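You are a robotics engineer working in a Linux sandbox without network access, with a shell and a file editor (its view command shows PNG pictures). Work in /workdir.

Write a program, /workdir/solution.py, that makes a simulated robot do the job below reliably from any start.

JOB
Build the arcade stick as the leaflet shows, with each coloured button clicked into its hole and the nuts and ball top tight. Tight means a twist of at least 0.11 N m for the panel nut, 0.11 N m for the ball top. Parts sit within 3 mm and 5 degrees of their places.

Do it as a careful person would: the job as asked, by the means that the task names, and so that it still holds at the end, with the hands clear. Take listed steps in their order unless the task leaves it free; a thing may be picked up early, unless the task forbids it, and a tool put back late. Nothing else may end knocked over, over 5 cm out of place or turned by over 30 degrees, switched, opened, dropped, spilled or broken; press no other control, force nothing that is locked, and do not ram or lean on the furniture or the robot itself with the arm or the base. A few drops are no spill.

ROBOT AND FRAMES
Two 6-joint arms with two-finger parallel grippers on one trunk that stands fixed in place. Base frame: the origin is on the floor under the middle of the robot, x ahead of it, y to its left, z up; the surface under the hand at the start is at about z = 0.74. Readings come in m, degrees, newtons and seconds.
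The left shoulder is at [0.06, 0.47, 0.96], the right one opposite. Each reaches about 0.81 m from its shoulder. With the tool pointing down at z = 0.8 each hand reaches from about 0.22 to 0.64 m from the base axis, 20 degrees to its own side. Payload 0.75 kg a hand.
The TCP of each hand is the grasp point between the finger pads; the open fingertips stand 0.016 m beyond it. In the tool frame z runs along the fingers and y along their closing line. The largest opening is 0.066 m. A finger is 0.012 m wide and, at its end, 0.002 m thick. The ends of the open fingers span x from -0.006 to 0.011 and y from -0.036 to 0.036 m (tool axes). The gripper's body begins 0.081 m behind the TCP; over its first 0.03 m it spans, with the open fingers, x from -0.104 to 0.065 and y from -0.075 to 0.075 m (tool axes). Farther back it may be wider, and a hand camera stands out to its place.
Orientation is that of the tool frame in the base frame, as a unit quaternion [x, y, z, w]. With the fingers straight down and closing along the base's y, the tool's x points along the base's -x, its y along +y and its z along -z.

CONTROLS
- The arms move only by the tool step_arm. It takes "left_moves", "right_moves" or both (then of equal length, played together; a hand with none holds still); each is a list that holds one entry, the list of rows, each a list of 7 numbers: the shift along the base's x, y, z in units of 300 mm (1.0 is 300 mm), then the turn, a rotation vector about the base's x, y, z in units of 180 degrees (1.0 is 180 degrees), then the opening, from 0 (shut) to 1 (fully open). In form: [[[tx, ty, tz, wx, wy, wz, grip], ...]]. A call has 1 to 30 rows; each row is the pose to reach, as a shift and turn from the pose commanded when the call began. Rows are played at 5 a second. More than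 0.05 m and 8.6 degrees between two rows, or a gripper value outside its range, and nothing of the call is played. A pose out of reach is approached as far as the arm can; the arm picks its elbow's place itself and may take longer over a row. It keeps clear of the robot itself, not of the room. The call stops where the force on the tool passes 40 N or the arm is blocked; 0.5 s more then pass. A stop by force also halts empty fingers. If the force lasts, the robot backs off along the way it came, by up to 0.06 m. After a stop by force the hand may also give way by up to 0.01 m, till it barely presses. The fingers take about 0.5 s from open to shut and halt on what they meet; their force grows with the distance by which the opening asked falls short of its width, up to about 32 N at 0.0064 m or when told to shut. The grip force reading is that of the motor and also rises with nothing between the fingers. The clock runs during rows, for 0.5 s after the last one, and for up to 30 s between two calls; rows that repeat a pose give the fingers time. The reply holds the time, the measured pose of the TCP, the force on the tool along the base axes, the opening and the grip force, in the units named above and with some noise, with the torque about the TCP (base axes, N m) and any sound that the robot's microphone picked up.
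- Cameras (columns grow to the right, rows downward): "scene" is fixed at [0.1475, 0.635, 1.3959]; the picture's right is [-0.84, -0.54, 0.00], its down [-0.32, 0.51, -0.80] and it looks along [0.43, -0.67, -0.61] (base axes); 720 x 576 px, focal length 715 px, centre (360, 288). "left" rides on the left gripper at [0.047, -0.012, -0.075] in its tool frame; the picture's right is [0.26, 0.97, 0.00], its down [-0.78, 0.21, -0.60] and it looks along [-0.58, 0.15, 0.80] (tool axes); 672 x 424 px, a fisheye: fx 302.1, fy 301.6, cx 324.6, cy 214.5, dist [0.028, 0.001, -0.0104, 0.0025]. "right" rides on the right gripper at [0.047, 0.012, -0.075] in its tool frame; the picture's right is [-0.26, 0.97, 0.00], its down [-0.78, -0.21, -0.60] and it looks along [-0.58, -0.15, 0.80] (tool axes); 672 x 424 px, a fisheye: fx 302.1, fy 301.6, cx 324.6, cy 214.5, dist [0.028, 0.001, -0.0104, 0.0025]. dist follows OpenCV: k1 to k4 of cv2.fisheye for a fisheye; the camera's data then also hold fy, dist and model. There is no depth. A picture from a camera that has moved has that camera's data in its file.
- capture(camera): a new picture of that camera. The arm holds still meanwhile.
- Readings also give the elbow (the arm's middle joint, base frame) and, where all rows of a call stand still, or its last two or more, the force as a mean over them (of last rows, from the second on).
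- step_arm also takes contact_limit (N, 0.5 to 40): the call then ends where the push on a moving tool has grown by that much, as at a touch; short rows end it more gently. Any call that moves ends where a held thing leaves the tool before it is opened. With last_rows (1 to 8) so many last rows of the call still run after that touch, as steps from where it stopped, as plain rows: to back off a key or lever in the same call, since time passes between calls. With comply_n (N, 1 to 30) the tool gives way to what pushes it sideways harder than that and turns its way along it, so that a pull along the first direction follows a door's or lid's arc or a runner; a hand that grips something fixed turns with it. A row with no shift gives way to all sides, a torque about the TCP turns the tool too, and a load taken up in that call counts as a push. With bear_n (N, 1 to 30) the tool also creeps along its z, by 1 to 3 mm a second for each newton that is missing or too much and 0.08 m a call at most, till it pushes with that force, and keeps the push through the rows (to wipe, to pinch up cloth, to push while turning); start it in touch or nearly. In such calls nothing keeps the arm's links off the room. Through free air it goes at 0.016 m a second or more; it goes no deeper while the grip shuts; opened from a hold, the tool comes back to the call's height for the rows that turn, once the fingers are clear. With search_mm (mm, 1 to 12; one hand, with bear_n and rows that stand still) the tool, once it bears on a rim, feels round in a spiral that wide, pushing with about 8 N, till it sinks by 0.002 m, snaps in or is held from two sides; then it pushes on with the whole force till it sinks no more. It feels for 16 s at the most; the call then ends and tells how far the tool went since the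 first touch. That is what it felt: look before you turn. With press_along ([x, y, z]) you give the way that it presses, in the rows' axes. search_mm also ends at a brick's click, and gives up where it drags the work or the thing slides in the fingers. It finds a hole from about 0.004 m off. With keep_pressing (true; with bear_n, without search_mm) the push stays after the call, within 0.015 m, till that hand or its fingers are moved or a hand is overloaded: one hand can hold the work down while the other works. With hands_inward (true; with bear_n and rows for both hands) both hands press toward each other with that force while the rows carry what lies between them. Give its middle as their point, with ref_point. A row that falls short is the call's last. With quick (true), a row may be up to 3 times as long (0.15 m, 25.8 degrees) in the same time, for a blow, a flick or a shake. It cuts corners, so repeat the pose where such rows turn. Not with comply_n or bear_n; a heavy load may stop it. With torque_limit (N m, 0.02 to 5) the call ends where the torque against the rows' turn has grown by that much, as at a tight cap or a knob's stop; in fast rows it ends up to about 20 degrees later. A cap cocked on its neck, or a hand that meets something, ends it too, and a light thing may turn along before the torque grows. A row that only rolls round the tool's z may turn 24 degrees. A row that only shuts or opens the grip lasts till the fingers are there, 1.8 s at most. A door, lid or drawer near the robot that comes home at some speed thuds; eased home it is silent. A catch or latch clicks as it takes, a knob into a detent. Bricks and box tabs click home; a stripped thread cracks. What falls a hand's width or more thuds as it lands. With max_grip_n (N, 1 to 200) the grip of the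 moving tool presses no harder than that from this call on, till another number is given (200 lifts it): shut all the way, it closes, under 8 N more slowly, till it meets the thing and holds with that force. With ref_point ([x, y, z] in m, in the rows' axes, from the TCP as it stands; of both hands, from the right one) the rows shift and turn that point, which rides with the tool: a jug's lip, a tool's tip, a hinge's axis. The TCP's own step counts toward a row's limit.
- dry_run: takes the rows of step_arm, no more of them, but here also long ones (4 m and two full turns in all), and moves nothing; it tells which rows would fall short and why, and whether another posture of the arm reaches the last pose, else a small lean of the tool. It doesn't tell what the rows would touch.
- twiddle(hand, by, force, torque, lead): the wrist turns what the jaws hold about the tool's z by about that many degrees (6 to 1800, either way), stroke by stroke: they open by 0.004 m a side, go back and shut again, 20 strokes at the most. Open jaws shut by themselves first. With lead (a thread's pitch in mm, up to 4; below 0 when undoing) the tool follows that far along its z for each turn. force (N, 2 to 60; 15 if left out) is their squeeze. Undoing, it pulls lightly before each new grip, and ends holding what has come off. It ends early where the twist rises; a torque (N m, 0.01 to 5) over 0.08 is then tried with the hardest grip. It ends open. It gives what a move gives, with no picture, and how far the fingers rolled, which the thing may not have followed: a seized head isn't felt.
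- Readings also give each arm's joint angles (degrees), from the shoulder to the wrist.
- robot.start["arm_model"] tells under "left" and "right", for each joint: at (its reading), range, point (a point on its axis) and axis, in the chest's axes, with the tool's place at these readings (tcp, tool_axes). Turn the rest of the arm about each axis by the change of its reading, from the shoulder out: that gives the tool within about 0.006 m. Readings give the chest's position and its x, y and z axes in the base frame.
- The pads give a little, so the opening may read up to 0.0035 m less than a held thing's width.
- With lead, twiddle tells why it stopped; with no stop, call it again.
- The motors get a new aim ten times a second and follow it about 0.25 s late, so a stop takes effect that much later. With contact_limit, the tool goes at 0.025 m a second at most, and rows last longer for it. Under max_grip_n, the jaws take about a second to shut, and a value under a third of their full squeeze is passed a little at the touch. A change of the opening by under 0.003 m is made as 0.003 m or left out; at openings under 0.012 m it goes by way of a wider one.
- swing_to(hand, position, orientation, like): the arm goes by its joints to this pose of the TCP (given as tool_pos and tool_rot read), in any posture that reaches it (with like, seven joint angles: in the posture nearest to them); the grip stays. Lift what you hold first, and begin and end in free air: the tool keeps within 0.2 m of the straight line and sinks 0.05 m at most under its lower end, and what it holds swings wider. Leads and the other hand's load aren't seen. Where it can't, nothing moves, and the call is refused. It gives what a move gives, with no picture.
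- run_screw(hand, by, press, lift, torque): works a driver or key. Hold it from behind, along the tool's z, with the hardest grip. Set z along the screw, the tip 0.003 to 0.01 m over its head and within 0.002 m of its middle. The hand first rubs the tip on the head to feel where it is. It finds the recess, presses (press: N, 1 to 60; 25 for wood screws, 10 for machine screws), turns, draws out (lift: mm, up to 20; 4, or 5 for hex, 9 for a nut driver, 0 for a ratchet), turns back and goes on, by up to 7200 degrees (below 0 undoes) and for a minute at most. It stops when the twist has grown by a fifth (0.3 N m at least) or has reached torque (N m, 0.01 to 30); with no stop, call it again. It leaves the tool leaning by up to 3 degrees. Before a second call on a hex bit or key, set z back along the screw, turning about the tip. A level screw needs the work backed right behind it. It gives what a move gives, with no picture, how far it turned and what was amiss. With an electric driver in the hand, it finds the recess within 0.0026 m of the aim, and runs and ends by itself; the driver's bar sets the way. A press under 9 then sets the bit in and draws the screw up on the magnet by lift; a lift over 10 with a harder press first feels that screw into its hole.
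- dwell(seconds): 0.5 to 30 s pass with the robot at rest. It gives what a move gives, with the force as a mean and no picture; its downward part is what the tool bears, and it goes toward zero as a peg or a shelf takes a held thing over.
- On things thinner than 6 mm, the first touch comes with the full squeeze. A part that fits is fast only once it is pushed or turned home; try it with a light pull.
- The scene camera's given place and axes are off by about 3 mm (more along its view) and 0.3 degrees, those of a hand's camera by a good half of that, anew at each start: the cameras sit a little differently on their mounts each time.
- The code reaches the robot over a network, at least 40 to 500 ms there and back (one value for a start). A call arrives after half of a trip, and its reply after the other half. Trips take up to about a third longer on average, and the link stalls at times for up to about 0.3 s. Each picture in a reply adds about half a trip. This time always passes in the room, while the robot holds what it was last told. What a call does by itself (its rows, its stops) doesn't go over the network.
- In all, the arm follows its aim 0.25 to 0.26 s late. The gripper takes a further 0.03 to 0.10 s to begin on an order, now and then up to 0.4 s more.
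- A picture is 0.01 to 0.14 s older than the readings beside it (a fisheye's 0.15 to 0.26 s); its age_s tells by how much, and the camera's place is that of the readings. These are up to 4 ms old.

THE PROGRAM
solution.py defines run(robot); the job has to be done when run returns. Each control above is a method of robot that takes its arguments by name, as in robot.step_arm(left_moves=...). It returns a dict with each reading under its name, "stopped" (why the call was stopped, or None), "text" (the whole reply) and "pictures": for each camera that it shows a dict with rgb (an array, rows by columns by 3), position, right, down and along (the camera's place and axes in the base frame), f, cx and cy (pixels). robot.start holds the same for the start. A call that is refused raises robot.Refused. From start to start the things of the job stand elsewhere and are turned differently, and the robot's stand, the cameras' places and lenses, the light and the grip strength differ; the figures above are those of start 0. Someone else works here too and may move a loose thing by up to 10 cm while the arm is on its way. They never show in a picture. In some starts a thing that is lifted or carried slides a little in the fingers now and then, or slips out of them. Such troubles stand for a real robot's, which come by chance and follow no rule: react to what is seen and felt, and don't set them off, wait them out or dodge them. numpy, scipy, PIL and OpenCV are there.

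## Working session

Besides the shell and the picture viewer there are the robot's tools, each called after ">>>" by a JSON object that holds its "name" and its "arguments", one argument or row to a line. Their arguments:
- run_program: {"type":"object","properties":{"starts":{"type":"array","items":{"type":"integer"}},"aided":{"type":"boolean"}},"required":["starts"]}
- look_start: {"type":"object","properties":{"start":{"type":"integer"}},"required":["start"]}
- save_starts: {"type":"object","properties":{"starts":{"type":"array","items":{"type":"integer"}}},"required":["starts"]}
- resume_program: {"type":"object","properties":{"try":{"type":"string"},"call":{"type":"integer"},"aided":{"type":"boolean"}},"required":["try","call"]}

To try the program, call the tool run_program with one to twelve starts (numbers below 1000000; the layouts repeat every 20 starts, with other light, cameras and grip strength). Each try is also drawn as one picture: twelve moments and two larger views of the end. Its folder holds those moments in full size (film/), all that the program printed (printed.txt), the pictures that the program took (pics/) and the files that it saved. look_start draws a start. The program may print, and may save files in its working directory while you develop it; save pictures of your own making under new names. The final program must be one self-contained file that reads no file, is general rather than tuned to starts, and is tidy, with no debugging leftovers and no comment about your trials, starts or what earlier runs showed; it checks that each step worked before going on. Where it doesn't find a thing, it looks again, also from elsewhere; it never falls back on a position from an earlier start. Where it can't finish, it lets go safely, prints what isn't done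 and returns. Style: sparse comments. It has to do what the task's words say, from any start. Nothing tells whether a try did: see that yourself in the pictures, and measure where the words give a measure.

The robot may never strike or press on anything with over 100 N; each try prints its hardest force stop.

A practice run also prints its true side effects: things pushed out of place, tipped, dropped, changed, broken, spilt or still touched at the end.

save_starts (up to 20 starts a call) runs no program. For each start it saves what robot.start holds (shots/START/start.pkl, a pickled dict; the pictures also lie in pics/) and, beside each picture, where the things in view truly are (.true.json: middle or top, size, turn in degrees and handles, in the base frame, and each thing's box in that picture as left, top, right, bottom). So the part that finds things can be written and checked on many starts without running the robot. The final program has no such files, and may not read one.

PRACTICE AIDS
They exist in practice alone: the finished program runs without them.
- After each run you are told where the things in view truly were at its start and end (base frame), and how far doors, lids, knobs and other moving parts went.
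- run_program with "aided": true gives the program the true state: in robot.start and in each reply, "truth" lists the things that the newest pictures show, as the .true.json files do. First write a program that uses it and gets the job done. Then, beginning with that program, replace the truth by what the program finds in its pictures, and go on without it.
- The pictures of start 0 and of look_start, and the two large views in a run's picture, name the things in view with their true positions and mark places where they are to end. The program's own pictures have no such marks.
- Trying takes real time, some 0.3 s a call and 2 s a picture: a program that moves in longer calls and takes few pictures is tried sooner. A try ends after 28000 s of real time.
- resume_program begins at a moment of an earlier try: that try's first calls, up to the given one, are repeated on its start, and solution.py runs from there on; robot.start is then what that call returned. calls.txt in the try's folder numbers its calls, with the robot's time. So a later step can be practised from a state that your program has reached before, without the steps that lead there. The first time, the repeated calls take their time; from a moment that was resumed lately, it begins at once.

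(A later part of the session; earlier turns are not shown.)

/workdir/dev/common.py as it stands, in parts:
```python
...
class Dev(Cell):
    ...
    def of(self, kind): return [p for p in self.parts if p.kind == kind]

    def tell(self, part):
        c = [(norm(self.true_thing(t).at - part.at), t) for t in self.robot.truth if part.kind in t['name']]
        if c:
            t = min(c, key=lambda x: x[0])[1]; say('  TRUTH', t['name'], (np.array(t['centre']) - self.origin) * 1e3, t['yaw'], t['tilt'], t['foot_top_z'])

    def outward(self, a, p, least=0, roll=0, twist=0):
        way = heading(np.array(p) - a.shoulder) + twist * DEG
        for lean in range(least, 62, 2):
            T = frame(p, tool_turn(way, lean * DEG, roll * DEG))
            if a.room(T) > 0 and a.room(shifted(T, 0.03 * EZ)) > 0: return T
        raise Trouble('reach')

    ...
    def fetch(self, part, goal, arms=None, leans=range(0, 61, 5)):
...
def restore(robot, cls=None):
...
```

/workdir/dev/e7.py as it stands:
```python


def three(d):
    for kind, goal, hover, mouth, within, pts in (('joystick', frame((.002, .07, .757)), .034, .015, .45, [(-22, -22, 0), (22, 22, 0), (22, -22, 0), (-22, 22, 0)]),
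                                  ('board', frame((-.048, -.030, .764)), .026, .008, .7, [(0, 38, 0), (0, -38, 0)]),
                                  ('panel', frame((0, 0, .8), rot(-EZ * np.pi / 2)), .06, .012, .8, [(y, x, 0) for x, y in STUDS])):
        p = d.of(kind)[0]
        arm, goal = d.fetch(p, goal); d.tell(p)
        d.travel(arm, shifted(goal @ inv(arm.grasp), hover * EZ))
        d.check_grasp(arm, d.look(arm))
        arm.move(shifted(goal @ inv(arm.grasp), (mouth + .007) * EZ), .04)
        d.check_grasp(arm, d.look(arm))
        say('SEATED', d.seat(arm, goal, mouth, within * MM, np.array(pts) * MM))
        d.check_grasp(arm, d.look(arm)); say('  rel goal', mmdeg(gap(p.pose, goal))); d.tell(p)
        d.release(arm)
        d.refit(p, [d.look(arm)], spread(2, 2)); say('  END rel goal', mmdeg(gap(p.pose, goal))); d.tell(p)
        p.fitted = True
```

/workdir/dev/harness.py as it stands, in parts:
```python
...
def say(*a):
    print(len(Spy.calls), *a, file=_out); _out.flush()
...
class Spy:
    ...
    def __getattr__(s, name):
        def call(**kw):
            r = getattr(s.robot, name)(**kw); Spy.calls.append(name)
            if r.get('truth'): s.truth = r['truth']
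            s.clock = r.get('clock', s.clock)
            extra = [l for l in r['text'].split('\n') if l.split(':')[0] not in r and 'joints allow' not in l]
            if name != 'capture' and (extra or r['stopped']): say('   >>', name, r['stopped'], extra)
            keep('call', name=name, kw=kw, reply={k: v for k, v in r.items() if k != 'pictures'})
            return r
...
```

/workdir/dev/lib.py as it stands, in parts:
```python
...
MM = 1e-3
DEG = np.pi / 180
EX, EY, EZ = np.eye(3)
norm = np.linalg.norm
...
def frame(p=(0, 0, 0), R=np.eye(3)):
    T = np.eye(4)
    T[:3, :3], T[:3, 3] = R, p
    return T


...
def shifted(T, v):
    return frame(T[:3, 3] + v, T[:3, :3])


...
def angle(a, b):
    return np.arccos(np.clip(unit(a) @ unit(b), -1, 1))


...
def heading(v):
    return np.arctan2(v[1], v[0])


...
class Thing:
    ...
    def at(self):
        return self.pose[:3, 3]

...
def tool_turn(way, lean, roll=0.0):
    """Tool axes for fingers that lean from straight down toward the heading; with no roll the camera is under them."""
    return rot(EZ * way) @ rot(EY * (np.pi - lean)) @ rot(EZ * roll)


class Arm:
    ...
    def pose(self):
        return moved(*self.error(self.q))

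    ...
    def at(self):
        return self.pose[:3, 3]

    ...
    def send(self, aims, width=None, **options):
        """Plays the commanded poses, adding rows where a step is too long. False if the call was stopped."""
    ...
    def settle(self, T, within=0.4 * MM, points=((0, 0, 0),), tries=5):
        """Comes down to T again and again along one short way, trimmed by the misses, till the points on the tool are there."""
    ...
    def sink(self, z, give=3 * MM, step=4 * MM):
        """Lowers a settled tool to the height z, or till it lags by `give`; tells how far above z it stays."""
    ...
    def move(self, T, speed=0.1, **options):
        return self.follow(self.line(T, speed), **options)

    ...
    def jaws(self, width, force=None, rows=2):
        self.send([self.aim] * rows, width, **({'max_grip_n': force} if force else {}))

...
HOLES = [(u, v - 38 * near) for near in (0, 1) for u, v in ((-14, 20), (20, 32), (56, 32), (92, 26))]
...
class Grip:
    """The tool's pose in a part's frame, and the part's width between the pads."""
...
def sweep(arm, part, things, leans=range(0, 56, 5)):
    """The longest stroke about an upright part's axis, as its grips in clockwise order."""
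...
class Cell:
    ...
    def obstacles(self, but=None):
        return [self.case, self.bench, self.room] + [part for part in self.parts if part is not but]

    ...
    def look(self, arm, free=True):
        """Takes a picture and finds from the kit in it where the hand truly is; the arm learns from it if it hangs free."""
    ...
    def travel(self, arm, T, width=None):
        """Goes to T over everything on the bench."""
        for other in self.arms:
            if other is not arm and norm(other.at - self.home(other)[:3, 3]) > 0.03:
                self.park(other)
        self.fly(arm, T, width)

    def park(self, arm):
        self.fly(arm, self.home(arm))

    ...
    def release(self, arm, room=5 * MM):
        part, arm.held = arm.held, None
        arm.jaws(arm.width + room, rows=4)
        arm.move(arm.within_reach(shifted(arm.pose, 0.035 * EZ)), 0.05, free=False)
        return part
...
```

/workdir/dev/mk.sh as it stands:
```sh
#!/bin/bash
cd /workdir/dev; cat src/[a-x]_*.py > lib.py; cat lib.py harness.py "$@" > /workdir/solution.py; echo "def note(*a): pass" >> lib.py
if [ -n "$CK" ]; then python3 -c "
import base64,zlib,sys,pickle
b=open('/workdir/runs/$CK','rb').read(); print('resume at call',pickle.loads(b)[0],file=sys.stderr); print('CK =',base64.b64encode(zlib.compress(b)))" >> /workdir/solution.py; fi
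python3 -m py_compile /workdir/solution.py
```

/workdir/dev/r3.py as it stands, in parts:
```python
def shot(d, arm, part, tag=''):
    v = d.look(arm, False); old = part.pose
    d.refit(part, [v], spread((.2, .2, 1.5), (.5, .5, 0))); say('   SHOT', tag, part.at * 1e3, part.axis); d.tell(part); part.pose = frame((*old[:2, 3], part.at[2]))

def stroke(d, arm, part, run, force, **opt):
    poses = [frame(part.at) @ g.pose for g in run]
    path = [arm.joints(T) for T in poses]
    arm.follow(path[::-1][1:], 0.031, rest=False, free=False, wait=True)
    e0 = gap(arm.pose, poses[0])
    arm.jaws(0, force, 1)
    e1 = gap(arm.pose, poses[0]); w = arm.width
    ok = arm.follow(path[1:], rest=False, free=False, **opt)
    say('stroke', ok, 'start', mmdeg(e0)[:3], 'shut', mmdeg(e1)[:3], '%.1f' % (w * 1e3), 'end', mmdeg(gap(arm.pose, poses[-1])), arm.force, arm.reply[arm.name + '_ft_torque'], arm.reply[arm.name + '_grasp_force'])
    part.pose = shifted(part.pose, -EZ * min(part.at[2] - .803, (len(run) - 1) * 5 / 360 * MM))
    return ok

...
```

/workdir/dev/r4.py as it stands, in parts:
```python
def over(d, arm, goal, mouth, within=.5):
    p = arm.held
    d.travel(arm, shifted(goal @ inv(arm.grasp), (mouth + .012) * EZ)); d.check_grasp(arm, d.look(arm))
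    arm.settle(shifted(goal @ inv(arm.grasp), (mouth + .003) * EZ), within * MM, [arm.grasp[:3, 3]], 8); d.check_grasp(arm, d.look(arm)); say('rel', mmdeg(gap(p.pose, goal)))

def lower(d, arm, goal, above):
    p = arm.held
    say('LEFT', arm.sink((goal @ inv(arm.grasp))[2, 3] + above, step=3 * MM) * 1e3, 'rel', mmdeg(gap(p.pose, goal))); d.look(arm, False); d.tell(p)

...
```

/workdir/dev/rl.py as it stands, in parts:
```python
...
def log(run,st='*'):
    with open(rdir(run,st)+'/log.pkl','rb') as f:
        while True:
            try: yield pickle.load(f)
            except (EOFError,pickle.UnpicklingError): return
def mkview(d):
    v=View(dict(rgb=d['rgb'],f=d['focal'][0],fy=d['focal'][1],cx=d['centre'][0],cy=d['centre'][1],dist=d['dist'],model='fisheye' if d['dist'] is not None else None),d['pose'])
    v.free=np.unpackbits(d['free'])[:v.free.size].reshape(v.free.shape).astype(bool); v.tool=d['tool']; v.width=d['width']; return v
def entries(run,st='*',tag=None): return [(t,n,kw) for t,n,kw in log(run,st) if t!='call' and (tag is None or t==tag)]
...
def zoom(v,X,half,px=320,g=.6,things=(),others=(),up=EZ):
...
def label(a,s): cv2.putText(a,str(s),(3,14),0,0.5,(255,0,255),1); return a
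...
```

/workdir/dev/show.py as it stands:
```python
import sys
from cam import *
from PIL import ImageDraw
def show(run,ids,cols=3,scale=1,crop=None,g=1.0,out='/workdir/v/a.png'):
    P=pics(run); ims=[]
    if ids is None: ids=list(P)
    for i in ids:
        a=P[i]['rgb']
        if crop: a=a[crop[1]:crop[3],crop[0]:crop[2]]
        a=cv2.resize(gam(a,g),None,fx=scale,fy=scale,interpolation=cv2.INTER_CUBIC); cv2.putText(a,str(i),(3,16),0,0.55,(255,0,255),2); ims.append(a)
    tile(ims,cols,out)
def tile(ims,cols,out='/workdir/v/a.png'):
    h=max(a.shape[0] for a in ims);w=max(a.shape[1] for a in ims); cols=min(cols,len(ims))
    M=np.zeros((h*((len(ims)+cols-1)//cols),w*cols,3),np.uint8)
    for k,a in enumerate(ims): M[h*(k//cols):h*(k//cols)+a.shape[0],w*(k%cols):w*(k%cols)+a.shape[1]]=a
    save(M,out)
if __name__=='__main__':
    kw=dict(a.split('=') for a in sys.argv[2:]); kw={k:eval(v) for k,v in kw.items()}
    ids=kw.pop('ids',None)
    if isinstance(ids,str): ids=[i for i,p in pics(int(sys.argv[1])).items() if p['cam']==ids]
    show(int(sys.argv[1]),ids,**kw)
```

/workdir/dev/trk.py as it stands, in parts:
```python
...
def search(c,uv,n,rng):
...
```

```bash
cd /workdir/dev; grep -vE "settle|look|sink" ../runs/022*/out.txt | cut -c1-170 ; tail -5 ../runs/022*/printed.txt
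```

```text
198 PLAN button right cost 0.81 lean 25
201   refit button [-0.26 -0.11  0.13 -0.02 -0.11  0.  ] n 99 sh 0.58 sd [0.19 0.14 0.28 0.27 0.26 2.  ] -> [ -41.24 -182.11  750.13]
205   at pick err [ 0.37 -0.35 -0.86  0.3   0.06 -0.03] -0.0008614703863738526
206   shut width 32.1 of 33.0 13.1
208   refit button [ 0.11 -0.31  0.54 -0.15 -0.38  0.  ] n 101 sh 0.63 sd [0.34 0.17 0.35 0.43 0.4  1.37] -> [ -40.8  -181.41  777.73]
208   TRUTH white arcade button [ -40. -182.  792.] -90.0 0 [0.777, 0.807]
211   refit button [-0.16 -0.6   0.36 -0.51 -0.28  0.22] n 91 sh 0.74 sd [0.24 0.2  0.3  0.37 0.38 1.37] -> [ 17.71  12.18 801.36]
215   refit button [ 0.14  0.06 -0.1  -0.1  -0.32  0.12] n 92 sh 0.74 sd [0.25 0.2  0.31 0.37 0.39 1.37] -> [ 20.62  14.6  799.8 ]
215 rel [ 0.62  0.6  21.   -0.03 -0.18  0.47]
217 LEFT 12.296721327114902 rel [ 1.89  1.19 18.3   0.13 -0.37  0.39]
218   TRUTH white arcade button [ 22.  16. 812.] -20.0 0 [0.797, 0.827]
221   refit button [-0.2   0.02 -7.53  1.38 -2.42  0.  ] n 71 sh 0.21 sd [0.27 0.25 0.52 1.04 1.33 0.  ] -> [ 22.32  15.56 789.6 ]
221   TRUTH white arcade button [ 20.  14. 807.] -24.0 18 [0.785, 0.828]
221 SEEN [ 21.89  15.19 797.1 ]
226   press [-1.   -0.95 -1.77] [-6.5 -5.9  1.5]
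227   press [-0.69 -0.43 -1.78] [-6.1 -5.9  1.9]
228   press [-0.07  0.9  -2.33] [2.2 1.3 3.3]
229   press [ 0.13  1.39 -2.43] [1.6 1.4 2.4]
230   press [ 0.15  1.31 -4.84] [ 0.2 -0.3  2.7]
231   press [ 0.24  1.3  -6.72] [ 0.  -0.5  0.5]
232   press [ 0.62  1.49 -8.64] [0.8 0.7 2. ]
233   press [  0.66   1.23 -10.65] [0.  1.2 2.1]
234   press [  0.5    1.54 -13.16] [2.8 4.6 8.5]
235   press [  0.7    1.66 -13.18] [2.3 2.5 8.1]
236   press [  0.75   1.71 -13.26] [-1.7 -0.5  8.2]
237   press [  1.66   2.04 -13.36] [0.  0.  7.1]
238   press [  1.78   2.15 -13.59] [ 0.4 -0.6 12.2]
239   press [  2.06   2.34 -13.69] [-0.6 -0.5 14. ]
242   refit button [-0.11 -0.09 -8.14  1.22 -1.67  0.  ] n 69 sh 0.13 sd [0.29 0.28 1.2  1.53 1.68 0.  ] -> [ 22.21  15.4  788.98]
242   TRUTH white arcade button [ 21.  15. 795.] -22.0 0 [0.78, 0.81]
242 SEEN [ 21.89  15.19 797.1 ]
242 PLAN button right cost 0.63 lean 20
245   refit button [ 0.05  0.57  0.18 -0.12  0.02 -0.  ] n 102 sh 0.66 sd [0.13 0.16 0.27 0.26 0.27 2.  ] -> [  11.05 -235.46  750.18]
250   at pick err [-0.61  0.01 -0.42  0.05  0.01 -0.2 ] -0.0004220195629509593
251   shut width 32.1 of 33.0 14.2
253   refit button [-0.32  0.84 -0.42  1.75 -0.53 -0.02] n 98 sh 0.60 sd [0.24 0.32 0.49 0.42 0.45 1.42] -> [  12.87 -232.94  777.12]
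253   TRUTH yellow arcade button [  12. -235.  793.] -90.0 2 [0.777, 0.809]
256   refit button [-0.23 -0.39 -0.22 -1.21  0.72 -0.01] n 100 sh 0.68 sd [0.22 0.27 0.48 0.39 0.4  1.41] -> [ 30.11 -21.   806.8 ]
261   refit button [-0.14 -0.08  0.18  0.05  0.1  -0.04] n 95 sh 0.69 sd [0.21 0.26 0.41 0.4  0.43 1.41] -> [ 31.85 -19.95 799.14]
261 rel [-0.15  0.05 20.34  0.25 -0.01 -0.01]
266 LEFT 4.932638895097874 rel [-1.45 -1.18 10.93  0.15  0.29  0.09]
267   TRUTH yellow arcade button [ 32. -20. 806.] -101.0 14 [0.786, 0.827]
270   refit button [-0.05  0.08 -7.43 -1.07 -0.31  0.  ] n 70 sh 0.68 sd [0.21 0.24 0.45 0.76 0.83 0.  ] -> [ 30.58 -21.38 782.3 ]
270   TRUTH yellow arcade button [ 33. -19. 795.] -101.0 0 [0.78, 0.81]
270 SEEN [ 30.58 -21.38 782.3 ]
274   press [0.13 0.03 1.12] [1.5 1.5 3.8]
275   press [0.42 0.13 1.02] [0.  0.6 5.5]
276   press [0.79 0.6  1.12] [-1.7 -1.6  7.1]
277   press [0.9  0.62 0.9 ] [ 2.1  1.7 11.6]
278   press [1.02 0.65 0.91] [-3.5 -3.1 12.1]
279   press [1.54 1.17 1.18] [-1.8 -1.6 10.2]
280   press [1.67 1.21 0.87] [-1.8 -0.5 14.7]
281   press [1.74 1.28 0.87] [-3.6 -2.3 17.1]
282   press [2.44 1.8  0.76] [-2.7 -2.1 17.6]
283   press [2.41 1.87 0.76] [-6.6 -6.2 17.3]
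284   press [2.83 2.19 0.75] [-5.6 -6.2 18.1]
285   press [2.94 2.21 0.74] [-11.3 -11.1  19.1]
286   press [3.44 2.99 0.63] [-7.7 -5.8 21.6]
287   press [3.55 3.02 0.51] [-7.7 -5.7 23.2]
290   refit button [-0.14  0.33 -0.3  -0.66 -0.02 -0.  ] n 69 sh 0.70 sd [0.24 0.21 0.46 0.84 0.8  0.  ] -> [ 30.45 -21.21 782.01]
290   TRUTH yellow arcade button [ 34. -19. 795.] -101.0 0 [0.78, 0.81]
290 SEEN [ 30.45 -21.21 782.01]
290 PLAN sleeve right cost 0.92 lean 30
293   refit sleeve [-0.62  1.15 -0.03  0.02 -0.03 -0.  ] n 59 sh 0.65 sd [0.14 0.35 0.29 0.29 0.25 2.  ] -> [   3.39 -140.84  749.97]
298   at pick err [ 0.19 -0.42 -0.69 -0.05  0.13 -0.27] -0.0006934298727120369
299   shut width 12.3 of 13.0 10.4
301   refit sleeve [-0.21  0.32  0.23  2.09 -0.72  0.15] n 54 sh 0.58 sd [0.22 0.61 0.45 0.7  0.46 1.34] -> [   3.35 -139.44  774.51]
301   TRUTH shaft sleeve [   5. -141.  793.] -178.0 0 [0.775, 0.81]
305   refit sleeve [-0.38 -0.57 -0.78  0.29 -0.04  0.01] n 55 sh 0.69 sd [0.22 0.61 0.5  0.87 0.52 1.34] -> [-102.73  -70.09  833.22]
307   refit sleeve [-0.08 -0.25 -0.25  0.27 -0.03  0.01] n 54 sh 0.67 sd [0.25 0.6  0.47 0.91 0.63 1.34] -> [-104.02  -72.36  822.96]
307 rel [-106.02 -142.36   22.96    0.38    0.26   -0.08]
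312 LEFT -0.4800238926612188 rel [-105.82 -144.46    0.57   -0.41    0.85    0.3 ]
313   TRUTH shaft sleeve [-101.  -73.  819.] 0.0 2 [0.801, 0.837]
316   refit sleeve [-0.08 -0.05  4.39 -0.2  -0.7   0.  ] n 85 sh 0.05 sd [0.27 0.3  0.57 1.11 1.3  0.  ] -> [-103.69  -74.57  804.95]
316   TRUTH shaft sleeve [-101.  -72.  768.] 0.0 0 [0.75, 0.785]
316 SEEN [-103.82  -74.46  800.57]
316 PLAN washer right cost 1.16 lean 30
319   refit washer [-0.37  0.55  0.19 -0.08 -0.14  0.  ] n 80 sh 0.78 sd [0.2  0.18 0.22 0.25 0.25 2.  ] -> [-167.37 -164.45  760.19]
322   at pick err [-0.06  0.57  0.46  0.19  0.16 -0.2 ] 0.0004636200826321213
323   shut width 36.5 of 38.0 6.2
325   refit washer [ 1.48  0.34 -0.36  0.34 -0.73 -0.27] n 65 sh 0.68 sd [0.81 0.62 0.66 0.51 0.58 1.33] -> [-166.48 -162.99  786.43]
325   TRUTH dust washer [-166. -162.  788.] -90.0 1 [0.786, 0.789]
328   refit washer [-0.08  0.23 -0.37  0.34  0.47 -0.24] n 65 sh 0.73 sd [0.72 0.64 0.63 0.59 0.48 1.33] -> [  1.52  69.56 858.73]
334   refit washer [-0.08  0.19 -0.01  0.52  0.18 -0.19] n 65 sh 0.80 sd [0.65 0.63 0.58 0.57 0.44 1.33] -> [  1.61  70.19 848.6 ]
334 rel [-0.39  0.19 45.6   0.56  0.07 -0.09]
348 LEFT 0.3338702067492427 rel [ 0.08 -0.17  6.37  0.66  0.04 -0.06]
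349   TRUTH dust washer [  3.  69. 811.] -10.0 0 [0.81, 0.812]
352   refit washer none
352   TRUTH dust washer [  3.  69. 804.] -10.0 0 [0.803, 0.805]
352 SEEN [  2.08  69.83 809.37]
352 CHECKPOINT washer
352 PLAN ball right cost 1.07 lean 30
355   refit ball [-0.05 -1.16 -0.05 -0.    0.   -0.  ] n 56 sh 0.70 sd [0.16 0.12 0.28 0.3  0.3  2.  ] -> [-169.05 -317.16  749.95]
361   at pick err [-0.81 -0.56  0.28  0.21  0.04  0.1 ] 0.0002798302750547377
362   shut width 33.5 of 35.0 19.8
364   refit ball [-0.08 -0.64 -2.48 -0.    0.   -0.  ] n 57 sh 0.81 sd [0.08 0.11 0.32 1.59 2.24 1.4 ] -> [-167.6  -316.56  773.51]
368   refit ball [ 0.04 -0.19  1.38 -0.    0.    0.  ] n 58 sh 0.82 sd [0.08 0.09 0.31 1.84 2.05 1.39] -> [ -0.64  67.92 851.43]
373   refit ball [-0.05 -0.01  0.22 -0.   -0.    0.  ] n 58 sh 0.76 sd [0.07 0.11 0.32 1.83 2.05 1.39] -> [  2.06  70.32 849.27]
373 rel [ 0.06  0.32 12.77  0.23 -0.01 -0.23]
377 LEFT 4.525456400354955 rel [ 1.62  1.62  4.62  0.54 -0.47 -0.01]
378 CHECKPOINT ball
```

```bash
cd /workdir/dev; python3 - <<'E'
from rl import *
keys=None
for t,n,kw in log(22,2):
    if t!='call' or kw['name']=='capture': continue
    r=kw['reply']; k=set(r)-{'truth'}
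    keys=keys or k
    ex={x:r[x] for x in k-keys if 'mean' not in x and not x.startswith('right')}
    if ex: print(n,ex)
    for x in r.get('truth') or []:
        if 'ball' in x['name'] or 'case' in x['name']: print(n,x)
for t,n,kw in log(22,2):
    if t=='call' and kw['name']=='capture':
        for x in kw['reply'].get('truth') or []:
            if ('ball' in x['name'] and n>350) : print(n,x)
print(keys)
ims=[]
for t,n,kw in entries(22,2,'look'):
    v=mkview(kw['view'])
    if n in (215,218,221,242,261,267,270,290): ims.append(label(zoom(v,(.02,.014,.805) if n<250 else (.032,-.02,.805),.03,330,.8),n))
    if n in (349,352,373,378): ims.append(label(zoom(v,(.002,.07,.81 if n<360 else .85),.04,330,.8),n))
tile(ims,4)
E
```

```text
{'right_tool_pos', 'right_ft_torque', 'clock', 'left_gripper_width', 'right_wrist_force', 'right_joint angles', 'right_elbow', 'left_grasp_force', 'right_tool_rot', 'right_mean force', 'right_gripper_width', 'left_joint angles', 'left_ft_torque', 'chest position', 'chest axes', 'left_tool_pos', 'stopped', 'left_wrist_force', 'left_mean force', 'left_elbow', 'text', 'right_grasp_force', 'left_tool_rot'}
```

View /workdir/v/a.png

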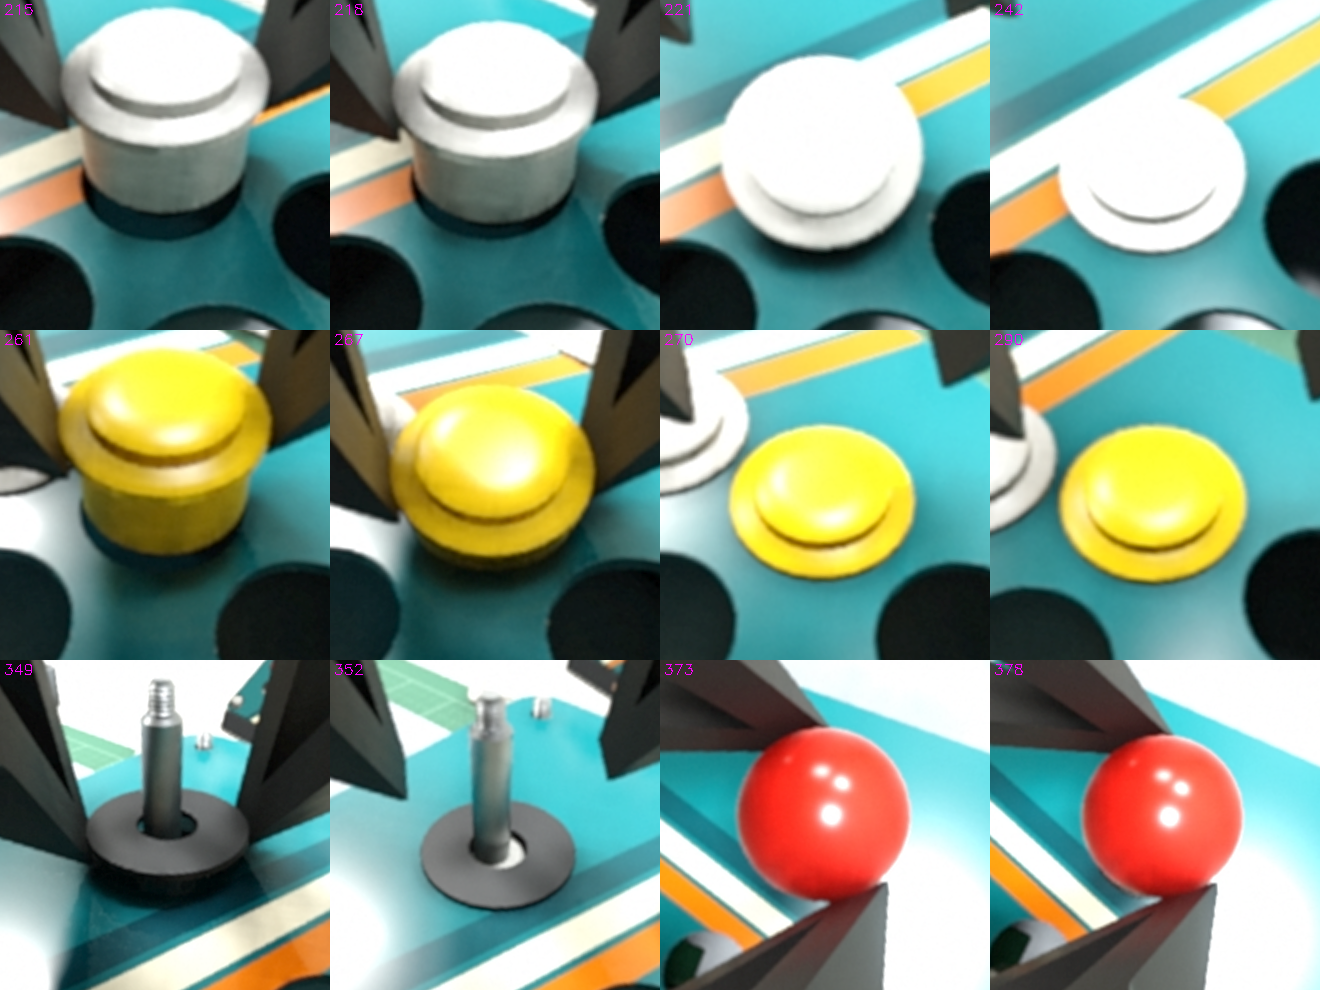

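```bash
cd /workdir/dev; python3 - <<'E'
from rl import *
for t,n,kw in log(22,2):
    if t=='call' and n in (239,287): print(kw['reply']['text'])
import re
for run in (18,19,20,22):
  for t,n,kw in log(run,2):
    if t=='call' and re.search('sound|click|thud|heard',kw['reply']['text']): print(run,n,kw['reply']['text'][-200:])
E
cat > r5.py <<'E'

def pull(d, arm, at):
    g = Grip((0, 0, 31), tool_turn(heading(at - arm.shoulder), 0), 24); T = frame(at) @ g.pose
    d.travel(arm, shifted(T, .02 * EZ), .034); d.look(arm); arm.settle(shifted(T, .006 * EZ), MM, tries=4); arm.sink(T[2, 3] - .001, step=2 * MM)
    arm.jaws(0, 20, 1); say('PULL width', arm.width * 1e3, (arm.at - T[:3, 3]) * 1e3)
    for j in range(8):
        arm.send([shifted(arm.aim, .003 * s * EZ) for s in (.5, 1, 1)]); say('  pull', (arm.at - T[:3, 3]) * 1e3, arm.force, arm.width * 1e3)
        if arm.at[2] - T[2, 3] > .004: break
    d.look(arm, False); say([(t['name'], t['centre'], t['tilt']) for t in d.robot.truth if t['centre'][2] > .78 and ('button' in t['name'] or 'panel' in t['name'])])
    arm.jaws(.034, rows=1); arm.move(shifted(T, .03 * EZ), free=False)

def press(d, arm, at, most):
    arm.jaws(0, 20, 1)
    T = d.outward(arm, at + (0, 0, .06)); T = frame(at + (0, 0, .030) - T[:3, :3] @ (.003, 0, .016), T[:3, :3])
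    d.travel(arm, shifted(T, .015 * EZ)); arm.settle(shifted(T, .004 * EZ), 1.5 * MM, tries=3)
    for j in range(20):
        ok = arm.send([shifted(arm.aim, -.003 * s * EZ) for s in (.5, 1, 1)]); say('  press', (arm.at - T[:3, 3]) * 1e3, arm.force)
        if not ok or norm(arm.force) > most: break
    arm.move(shifted(T, .03 * EZ), free=False)

def run(robot):
    d = restore(robot); arm = d.right
    p = d.of('button')[5]; u, v = HOLES[6]; goal = frame((v * MM, -u * MM, .780))
    arm, goal = d.fetch(p, goal, [arm]); d.tell(p)
    over(d, arm, goal, .016, .35); lower(d, arm, goal, .006); d.release(arm, 4 * MM); p.pose = goal; d.look(arm); d.tell(p)
    pull(d, arm, goal[:3, 3])
    press(d, arm, goal[:3, 3], 37); d.look(arm); d.tell(p)
    pull(d, arm, goal[:3, 3])
E
sed -n '1,/^def run/p' r4.py | head -n -1 > r4a.py; CK=018_start2/ck_panel.pkl ./mk.sh common.py e7.py r4a.py r5.py
```

```text
clock: 486.1
left_tool_pos: [0.3593, 0.4156, 0.986]
left_tool_rot: [0.086, 0.995, -0.045, -0.008]
left_wrist_force: [-0.4, 0.5, -0.9]
left_ft_torque: [0.0, -0.01, 0.0]
left_gripper_width: 0.0201
left_grasp_force: 0.1
left_joint angles: [6.9, -8.0, 0.0, 113.6, 5.4, 75.3, -4.4]
left_elbow: [0.0768, 0.468, 1.265]
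right_tool_pos: [0.5233, 0.0064, 0.829]
right_tool_rot: [-0.361, 0.91, 0.085, 0.185]
right_wrist_force: [-0.6, -0.5, 14.0]
right_ft_torque: [-0.25, 0.24, 0.0]
right_gripper_width: 0.0
right_grasp_force: 14.8
right_joint angles: [45.8, 59.4, 0.0, 39.9, 0.2, 57.1, 2.3]
right_elbow: [0.2608, -0.263, 1.0612]
right joints allow a turn about the tool's z of: [170.0, -170.0]
chest position: [-0.0003, -0.0001, 0.9601]
chest axes: [[1.0, 0.0, 0.0004], [0.0, 1.0, 0.0002], [-0.0004, -0.0002, 1.0]]
clock: 571.1
left_tool_pos: [0.3592, 0.4156, 0.9859]
left_tool_rot: [0.085, 0.995, -0.045, -0.008]
left_wrist_force: [0.1, -0.4, 0.1]
left_ft_torque: [-0.02, 0.03, -0.02]
left_gripper_width: 0.0201
left_grasp_force: 0.1
left_joint angles: [6.9, -8.0, 0.0, 113.6, 5.4, 75.3, -4.3]
left_elbow: [0.0768, 0.468, 1.265]
right_tool_pos: [0.5347, -0.0281, 0.8284]
right_tool_rot: [-0.342, 0.925, 0.068, 0.149]
right_wrist_force: [-7.7, -5.7, 23.2]
right_ft_torque: [-0.37, 0.36, 0.03]
right_gripper_width: 0.0
right_grasp_force: 15.4
right_joint angles: [42.8, 59.0, 0.0, 39.8, 0.7, 62.5, 1.9]
right_elbow: [0.271, -0.2752, 1.0632]
right joints allow a turn about the tool's z of: [170.0, -170.0]
chest position: [-0.0005, -0.0003, 0.96]
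chest axes: [[1.0, 0.0, 0.0007], [0.0, 1.0, 0.0002], [-0.0007, -0.0002, 1.0]]resume at call 196
```

>>> {"name": "resume_program", "arguments": {
  "try": "018_start2",
  "call": 196,
  "aided": true
}}

```text
start 2: the program ran to its end; ended at 557 s after 86 calls; force stops 0; side effects: none; picture: runs/023_start2/film.png
truly, at the start (base frame, m): encoder board middle [0.35, 0.08, 0.766], turned -90.0 degrees; joystick unit middle [0.306, -0.05, 0.794], turned 67.0 degrees; top panel middle [0.465, 0.228, 0.765], turned 0.0 degrees; shaft sleeve middle [0.504, -0.152, 0.768], turned -178.0 degrees; dust washer middle [0.333, -0.175, 0.761], turned -90.0 degrees; panel nut middle [0.385, -0.175, 0.756], turned 0.0 degrees; panel nut middle [0.397, -0.241, 0.756], turned -33.0 degrees; panel nut middle [0.439, -0.336, 0.756], turned -9.0 degrees; panel nut middle [0.394, -0.303, 0.756], turned -156.0 degrees; blue arcade button middle [0.554, -0.368, 0.755], turned -128.0 degrees; red arcade button middle [0.497, -0.358, 0.755], turned -70.0 degrees; yellow arcade button middle [0.511, -0.246, 0.765], turned -90.0 degrees; white arcade button middle [0.563, -0.246, 0.765], turned -90.0 degrees; white arcade button middle [0.459, -0.192, 0.765], turned -90.0 degrees; yellow arcade button middle [0.511, -0.192, 0.765], turned -90.0 degrees; blue arcade button middle [0.563, -0.192, 0.765], turned -90.0 degrees
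truly, at the end (base frame, m): joystick unit middle [0.502, 0.06, 0.801], turned 90.0 degrees; top panel middle [0.501, -0.01, 0.801], turned -90.0 degrees; shaft sleeve middle [0.504, -0.152, 0.768], turned -178.0 degrees; dust washer middle [0.333, -0.175, 0.761], turned -90.0 degrees; panel nut middle [0.385, -0.175, 0.756], turned 0.0 degrees; panel nut middle [0.397, -0.241, 0.756], turned -33.0 degrees; panel nut middle [0.439, -0.336, 0.756], turned -9.0 degrees; panel nut middle [0.394, -0.303, 0.756], turned -156.0 degrees; blue arcade button middle [0.554, -0.368, 0.755], turned -128.0 degrees; red arcade button middle [0.497, -0.358, 0.755], turned -70.0 degrees; yellow arcade button middle [0.511, -0.246, 0.765], turned -90.0 degrees; white arcade button middle [0.563, -0.246, 0.765], turned -90.0 degrees; white arcade button middle [0.459, -0.192, 0.765], turned -90.0 degrees; yellow arcade button middle [0.495, -0.066, 0.795], turned -92.0 degrees; blue arcade button middle [0.563, -0.192, 0.765], turned -90.0 degrees; red arcade button middle [0.419, -0.391, 0.755], turned -149.0 degrees
```

```bash
cd /workdir/dev; grep -vE "settle|look|refit" ../runs/023*/out.txt | cut -c1-230 ; tail -5 ../runs/023*/printed.txt
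```

```text
198 PLAN button right cost 0.18 lean 10
203 sink [  12.06 -182.01  796.27] lag 1.2 [0.9 1.1 0.9]
204 sink [  11.88 -181.97  790.06] lag 0.8 [ 0.4 -0.5  2.2]
205 sink [  11.62 -182.28  787.28] lag 0.4 [0.4 0.1 1.7]
205   at pick err [-0.1  -0.71 -0.23  0.14  0.03  0.06] -0.00023308348245176802
206   shut width 32.0 of 33.0 13.5
208   TRUTH yellow arcade button [  12. -183.  792.] -90.0 1 [0.776, 0.807]
216 rel [-0.42 -0.37 18.99 -0.04  0.9   0.14]
217 sink [ -5.86 -56.17 831.04] lag 0.4 [-1.1 -1.   2.2]
218 sink [ -6.06 -55.96 828.54] lag 0.8 [1.2 0.8 0.8]
219 sink [ -5.88 -56.17 825.74] lag 0.9 [0.4 0.6 2.3]
220 sink [ -5.88 -55.87 822.84] lag 0.9 [ 1.  -0.5  1.3]
221 sink [ -5.7  -56.07 821.25] lag 1.3 [1.1 0.9 3.4]
222 sink [ -5.6  -56.07 821.14] lag 2.0 [2.2 3.7 9. ]
222 LEFT 0.4923386940373087 rel [-0.03 -0.07  6.49  0.11  0.85  0.08]
223   TRUTH yellow arcade button [ -6. -56. 801.] -90.0 1 [0.785, 0.817]
226   TRUTH yellow arcade button [ -6. -56. 795.] -92.0 0 [0.78, 0.81]
233 sink [ -4.27 -53.77 826.83] lag -1.1 [0.9 1.5 1.8]
234 sink [ -4.03 -53.73 825.45] lag -0.3 [-0.5  0.   1.8]
235 sink [ -4.3  -53.71 824.16] lag 0.4 [-1.3 -1.7  1.7]
236 sink [ -3.92 -53.81 822.65] lag 0.9 [-0.4 -1.2  1.5]
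237 sink [ -3.53 -53.63 822.15] lag 1.2 [0.7 0.2 1.5]
238 PULL width 23.2 [ 0.22 -0.04 -0.97]
239   pull [ 0.28 -0.07 -0.96] [4.8 4.4 5.7] 23.2
240   pull [-0.51 -0.26 -0.76] [0.5 0.2 2.6] 23.2
241   pull [-1.2  -0.96  0.25] [-4.2 -5.6 -1.6] 23.2
242   pull [-1.32 -1.07  3.05] [-5.2 -5.  -1.9] 23.2
243   pull [-1.5  -1.07  4.85] [-3.9 -3.5 -1.7] 23.2
244 [('top panel', [0.499, -0.011, 0.801], 0), ('yellow arcade button', [0.493, -0.067, 0.801], 2)]
252   press [ 0.01 -0.11  0.52] [-4.9 -3.6  2.5]
253   press [0.31 0.1  0.42] [-1.1 -0.6  7. ]
254   press [0.78 0.38 0.12] [-1.8 -2.  16.6]
255   press [1.18 0.58 0.24] [ 1.6  2.3 13.2]
256   press [1.22 0.61 0.26] [-4.  -3.7 13.6]
257   press [2.42 1.23 0.53] [-0.5  0.4 16.8]
258   press [2.61 1.42 0.53] [-3.6 -3.5 18.3]
259   press [2.69 1.51 0.44] [-6.5 -6.7 22.6]
260   press [2.91 1.53 0.36] [-5.6 -5.5 26.6]
261   press [2.91 1.82 0.06] [-6.4 -6.6 27.6]
262   press [ 3.01  1.93 -0.04] [-9.6 -8.1 30.1]
263   press [ 3.21  2.03 -0.02] [-11.1 -10.5  33.9]
265   TRUTH yellow arcade button [ -4. -55. 795.] -91.0 0 [0.78, 0.81]
271 sink [ -3.55 -53.6  829.19] lag 1.5 [1.  0.5 1.7]
272 sink [ -3.46 -53.32 827.68] lag 1.8 [0.5 1.1 2.2]
273 sink [ -3.45 -54.03 824.51] lag 0.3 [2.  1.5 1.6]
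274 sink [ -4.3  -54.53 820.41] lag -1.8 [0.2 1.3 2.4]
275 PULL width 32.0 [-0.32 -0.66 -2.67]
276   pull [-0.42 -0.66 -2.55] [-0.8  1.4  0.7] 31.9
277   pull [-1.69 -1.26 -2.04] [-5.4 -3.8 -1.7] 31.9
278   pull [-0.9  -0.6   1.84] [1.4 1.9 0.6] 31.9
279   pull [-0.83 -0.8   6.14] [-6.8 -6.2 -0.1] 31.9
280 [('top panel', [0.501, -0.01, 0.801], 0), ('yellow arcade button', [0.495, -0.066, 0.804], 0)]
```

```bash
cd /workdir/dev; sed -i 's/u, v = HOLES\[6\]/u, v = HOLES[5]/' r5.py; CK=018_start2/ck_panel.pkl ./mk.sh common.py e7.py r4a.py r5.py
```

```text
resume at call 196
```

>>> {"name": "resume_program", "arguments": {
  "try": "018_start2",
  "call": 196,
  "aided": true
}}

```text
start 2: the program ran to its end; ended at 531 s after 69 calls; force stops 0; side effects: none; picture: runs/024_start2/film.png
truly, at the start (base frame, m): encoder board middle [0.35, 0.08, 0.766], turned -90.0 degrees; joystick unit middle [0.306, -0.05, 0.794], turned 67.0 degrees; top panel middle [0.465, 0.228, 0.765], turned 0.0 degrees; shaft sleeve middle [0.504, -0.152, 0.768], turned -178.0 degrees; dust washer middle [0.333, -0.175, 0.761], turned -90.0 degrees; panel nut middle [0.385, -0.175, 0.756], turned 0.0 degrees; panel nut middle [0.397, -0.241, 0.756], turned -33.0 degrees; panel nut middle [0.439, -0.336, 0.756], turned -9.0 degrees; panel nut middle [0.394, -0.303, 0.756], turned -156.0 degrees; blue arcade button middle [0.554, -0.368, 0.755], turned -128.0 degrees; red arcade button middle [0.497, -0.358, 0.755], turned -70.0 degrees; yellow arcade button middle [0.511, -0.246, 0.765], turned -90.0 degrees; white arcade button middle [0.563, -0.246, 0.765], turned -90.0 degrees; white arcade button middle [0.459, -0.192, 0.765], turned -90.0 degrees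; yellow arcade button middle [0.511, -0.192, 0.765], turned -90.0 degrees; blue arcade button middle [0.563, -0.192, 0.765], turned -90.0 degrees
truly, at the end (base frame, m): joystick unit middle [0.502, 0.061, 0.801], turned 89.0 degrees; top panel middle [0.502, -0.009, 0.801], turned -90.0 degrees; shaft sleeve middle [0.504, -0.152, 0.768], turned -178.0 degrees; dust washer middle [0.333, -0.175, 0.761], turned -90.0 degrees; panel nut middle [0.385, -0.175, 0.756], turned 0.0 degrees; panel nut middle [0.398, -0.241, 0.756], turned -33.0 degrees; panel nut middle [0.44, -0.336, 0.756], turned -9.0 degrees; panel nut middle [0.395, -0.303, 0.756], turned -156.0 degrees; blue arcade button middle [0.554, -0.368, 0.755], turned -128.0 degrees; red arcade button middle [0.497, -0.358, 0.755], turned -70.0 degrees; yellow arcade button middle [0.512, -0.246, 0.765], turned -90.0 degrees; white arcade button middle [0.564, -0.246, 0.765], turned -90.0 degrees; white arcade button middle [0.459, -0.192, 0.765], turned -90.0 degrees; yellow arcade button middle [0.495, -0.029, 0.8], turned -88.0 degrees; blue arcade button middle [0.563, -0.192, 0.765], turned -90.0 degrees; red arcade button middle [0.419, -0.391, 0.755], turned -149.0 degrees
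```

```bash
cd /workdir/dev; grep -vE "settle|look|refit|sink" ../runs/024*/out.txt | cut -c1-230 ; tail -5 ../runs/024*/printed.txt;  python3 - <<'E'
from rl import *
import re
for t,n,kw in log(24,2):
    if t=='call' and re.search('sound|click|thud|heard',kw['reply']['text']): print(n,kw['reply']['text'][-200:])
E
```

```text
198 PLAN button right cost 0.29 lean 15
205   at pick err [ 0.42 -1.   -0.94  0.   -0.05 -0.13] -0.0009442278754281386
206   shut width 31.9 of 33.0 13.4
208   TRUTH yellow arcade button [  11. -183.  791.] -89.0 1 [0.775, 0.806]
218 rel [-0.45 -0.16 19.    0.3   0.12 -0.12]
221 LEFT 8.974066799574466 rel [ 0.43  0.6  14.98  0.51  0.   -0.09]
222   TRUTH yellow arcade button [ -5. -19. 810.] -84.0 3 [0.794, 0.826]
225   TRUTH yellow arcade button [ -6. -20. 806.] -83.0 16 [0.785, 0.827]
231 PULL width 24.400000000000002 [-14.81 -14.75  -1.57]
232   pull [-14.76 -14.89   2.13] [-5.3 -5.  -1.1] 24.1
233   pull [-14.09 -14.4    8.02] [-4.2 -3.6  1.9] 23.599999999999998
234 [('top panel', [0.501, -0.01, 0.801], 0), ('yellow arcade button', [0.495, -0.03, 0.816], 15)]
243   press [-2.45 -0.14  1.82] [-4.8 -4.3 13. ]
244   press [-2.25 -0.02  1.71] [-3.4 -2.6 18. ]
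245   press [-2.21  0.1   1.8 ] [-5.2 -5.6 20.4]
246   press [-2.12  0.2   1.79] [-7.5 -6.5 22.4]
247   press [-1.82  0.5   1.77] [-9.6 -8.7 24.7]
248   press [-1.7   0.63  1.66] [-10.   -9.   26.5]
249   press [-1.61  0.62  1.48] [-11.1 -10.   30. ]
250   press [-1.41  0.82  1.47] [-15.3 -13.5  31.7]
252   TRUTH yellow arcade button [ -4. -19. 795.] -90.0 0 [0.78, 0.81]
255 odd 14 32.87007794643016
259 PULL width 0.0 [-16.25 -15.67  -3.31]
260   pull [-16.4  -15.83  -3.22] [-5.6 -4.  -0.6] 0.0
261   pull [-15.33 -15.62   3.26] [-4.6 -4.6  1. ] 0.0
262   pull [-14.29 -14.93   9.32] [-1.2 -1.7  0.8] 0.0
263 [('top panel', [0.502, -0.009, 0.801], 0), ('yellow arcade button', [0.495, -0.029, 0.8], 11)]
241 1]
right joints allow a turn about the tool's z of: [170.0, -170.0]
chest position: [-0.0003, -0.0001, 0.9601]
chest axes: [[1.0, 0.0, 0.0003], [0.0, 1.0, 0.0001], [-0.0003, -0.0001, 1.0]]
heard: snap
259 0101]
right joints allow a turn about the tool's z of: [170.0, -170.0]
chest position: [-0.0005, -0.0002, 0.96]
chest axes: [[1.0, 0.0, 0.0002], [0.0, 1.0, 0.0001], [-0.0002, -0.0001, 1.0]]
heard: pop
```

```bash
cd /workdir/dev; sed -i "s/if l.split(':')\[0\] not in r and 'joints allow' not in l\]/if (l.split(':')[0] not in r or 'heard' in l) and 'joints allow' not in l]/" harness.py; awk '$1>=218 && $1<=243' ../runs/024*/out.txt | grep -v refit | cut -c1-170;  python3 - <<'E'
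from rl import *
for t,n,kw in log(24,2):
    if t=='call' and 238<=n<=243 and kw['name']!='capture': r=kw['reply']; print(n,r['right_tool_pos'],r['right_wrist_force'],r.get('heard'),len(kw['kw']['right_moves'][0]))
import re
for run,st in ((18,2),(18,13),(19,2),(20,2),(22,2),(17,2),(17,7)):
  print(run,st,[(n,kw['reply']['heard']) for t,n,kw in log(run,st) if t=='call' and 'heard' in kw['reply']])
E
```

```text
218 look right [ -6.87 -20.63 834.27] innov [-0.27 -0.19 -0.15  0.02 -0.18  0.07] n 459 sh 0.66 sd [0.08 0.08 0.09] 
218 rel [-0.45 -0.16 19.    0.3   0.12 -0.12]
219 sink [ -6.69 -21.31 831.17] lag -0.0 [-2.4 -1.3  2.1]
220 sink [ -6.23 -20.24 830.68] lag 2.5 [-0.5 -1.7  7.2]
221 sink [ -6.21 -20.11 830.16] lag 4.6 [-2.7 -3.2  8.2]
221 LEFT 8.974066799574466 rel [ 0.43  0.6  14.98  0.51  0.   -0.09]
222 look right [ -6.21 -20.11 830.16] innov [-1.23 -0.72  0.01  0.09 -0.1   0.13] n 446 sh 0.69 sd [0.07 0.08 0.09] 
222   TRUTH yellow arcade button [ -5. -19. 810.] -84.0 3 [0.794, 0.826]
225 look right [ -6.92 -20.49 857.85] innov [-1.55 -0.99  0.15 -0.   -0.25  0.13] n 466 sh 0.62 sd [0.13 0.13 0.14] 
225   TRUTH yellow arcade button [ -6. -20. 806.] -83.0 16 [0.785, 0.827]
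228 look right [-17.8  -32.14 837.97] innov [-1.72 -1.81  0.24  0.05  0.36  0.07] n 401 sh 0.67 sd [0.15 0.12 0.17] 
229 settle 0 [14.74 15.47  6.28  0.04 -0.2  -0.38] [14.74 15.47  6.28]
230 sink [-18.39 -32.98 821.31] lag -0.4 [-3.9 -4.5  1.2]
231 PULL width 24.400000000000002 [-14.81 -14.75  -1.57]
232   pull [-14.76 -14.89   2.13] [-5.3 -5.  -1.1] 24.1
233   pull [-14.09 -14.4    8.02] [-4.2 -3.6  1.9] 23.599999999999998
234 look right [-17.98 -32.27 831.02] innov [-0.23  0.35  0.33  0.02  0.16 -0.17] n 394 sh 0.67 sd [0.12 0.11 0.16] 
234 [('top panel', [0.501, -0.01, 0.801], 0), ('yellow arcade button', [0.495, -0.03, 0.816], 15)]
240 settle 0 [-3.4  -1.41 -9.61 -1.05  0.75  0.33] [-3.4  -1.41 -9.61]
241 settle 1 [ 3.75 -1.17  2.29  0.37 -0.26 -0.26] [ 3.75 -1.17  2.29]
242 settle 2 [ 2.74  0.34  2.08  0.5  -0.38 -0.41] [2.74 0.34 2.08]
243   press [-2.45 -0.14  1.82] [-4.8 -4.3 13. ]
238 [0.4655, -0.0572, 0.8687] [8.8, 9.6, -1.0] None 5
239 [0.4974, -0.0274, 0.8404] [-2.6, -3.3, -0.7] None 8
240 [0.5001, -0.0258, 0.8393] [1.1, 1.4, 9.0] None 7
241 [0.4929, -0.026, 0.8273] [1.3, 2.4, 13.1] snap 7
242 [0.4939, -0.0275, 0.8275] [-4.9, -3.1, 9.9] None 7
243 [0.4942, -0.0273, 0.8274] [-4.8, -4.3, 13.0] None 3
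18 2 []
18 13 []
19 2 []
20 2 []
22 2 []
17 2 []
17 7 []
```

```bash
cd /workdir/dev; sed -n '1,/^def run/p' r3.py | head -n -1 | sed 's/0\.031/part.shape.bounds[1][0] * 2 + .009/; s/min(part.at\[2\] - .803, (len(run) - 1) \* 5 \/ 360 \* MM)/0/' > r3a.py; cat > r6.py <<'E'

def run(robot):
    d = restore(robot); arm = d.right
    p = arm.held; arm.held = None; p.pose = frame((.002, .07, p.at[2]))
    arm.jaws(.044, rows=1); shot(d, arm, p, 'released')
    run = sweep(arm, p, d.obstacles(p)); say(len(run), angle(run[0].pose[:3, 2], -EZ) / DEG)
    arm.move(shifted(arm.pose, .035 * EZ))
    T = frame(p.at) @ run[-1].pose
    d.travel(arm, shifted(T, .03 * EZ), .044); shot(d, arm, p)
    arm.move(T, .03); stops = 0
    for k in range(45):
        ok = stroke(d, arm, p, run, 20, torque_limit=0.15)
        if k % 3 == 0 or not ok: arm.jaws(.044, rows=1); shot(d, arm, p, k)
        stops += not ok
        if stops == 3: break
    arm.jaws(.044, rows=1); arm.move(shifted(arm.pose, .035 * EZ)); d.park(arm); d.travel(d.left, d.outward(d.left, (-.1, .16, .86), 50)); shot(d, d.left, p)
E
CK=022_start2/ck_ball.pkl ./mk.sh common.py e7.py r3a.py r6.py
```

```text
resume at call 378
```

>>> {"name": "resume_program", "arguments": {
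  "try": "022_start2",
  "call": 378,
  "aided": true
}}

```text
start 2: the program crashed; ended at 1363 s after 179 calls; force stops 0; side effects: none; picture: runs/025_start2/film.png
truly, at the start (base frame, m): encoder board middle [0.35, 0.08, 0.766], turned -90.0 degrees; joystick unit middle [0.306, -0.05, 0.794], turned 67.0 degrees; top panel middle [0.465, 0.228, 0.765], turned 0.0 degrees; shaft sleeve middle [0.504, -0.152, 0.768], turned -178.0 degrees; dust washer middle [0.333, -0.175, 0.761], turned -90.0 degrees; panel nut middle [0.385, -0.175, 0.756], turned 0.0 degrees; panel nut middle [0.397, -0.241, 0.756], turned -33.0 degrees; panel nut middle [0.439, -0.336, 0.756], turned -9.0 degrees; panel nut middle [0.394, -0.303, 0.756], turned -156.0 degrees; blue arcade button middle [0.554, -0.368, 0.755], turned -128.0 degrees; red arcade button middle [0.497, -0.358, 0.755], turned -70.0 degrees; yellow arcade button middle [0.511, -0.246, 0.765], turned -90.0 degrees; white arcade button middle [0.563, -0.246, 0.765], turned -90.0 degrees; white arcade button middle [0.459, -0.192, 0.765], turned -90.0 degrees; yellow arcade button middle [0.511, -0.192, 0.765], turned -90.0 degrees; blue arcade button middle [0.563, -0.192, 0.765], turned -90.0 degrees
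truly, at the end (base frame, m): joystick unit middle [0.503, 0.061, 0.801], turned 90.0 degrees; top panel middle [0.501, -0.009, 0.801], turned -90.0 degrees; shaft sleeve middle [0.399, -0.082, 0.768], turned 0.0 degrees; dust washer middle [0.503, 0.059, 0.804], turned -10.0 degrees; panel nut middle [0.386, -0.175, 0.756], turned 0.0 degrees; panel nut middle [0.398, -0.241, 0.756], turned -33.0 degrees; panel nut middle [0.44, -0.336, 0.756], turned -9.0 degrees; panel nut middle [0.395, -0.303, 0.756], turned -156.0 degrees; blue arcade button middle [0.554, -0.368, 0.755], turned -128.0 degrees; red arcade button middle [0.497, -0.358, 0.755], turned -70.0 degrees; yellow arcade button middle [0.533, -0.029, 0.795], turned -101.0 degrees; white arcade button middle [0.564, -0.245, 0.765], turned -90.0 degrees; white arcade button middle [0.521, 0.005, 0.795], turned -22.0 degrees; yellow arcade button middle [0.512, -0.192, 0.765], turned -90.0 degrees; blue arcade button middle [0.564, -0.191, 0.765], turned -90.0 degrees; red arcade button middle [0.419, -0.391, 0.755], turned -149.0 degrees
Traceback (most recent call last):
  File "solution.py", line 1277, in run
    arm.jaws(.044, rows=1); arm.move(shifted(arm.pose, .035 * EZ)); d.park(arm); d.travel(d.left, d.outward(d.left, (-.1, .16, .86), 50)); shot(d, d.left, p)
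                                                                                                  ~~~~~~~~~^^^^^^^^^^^^^^^^^^^^^^^^^^^^^
  File "solution.py", line 1173, in outward
    raise Trouble('reach')
<run_path>.Trouble: reach
```

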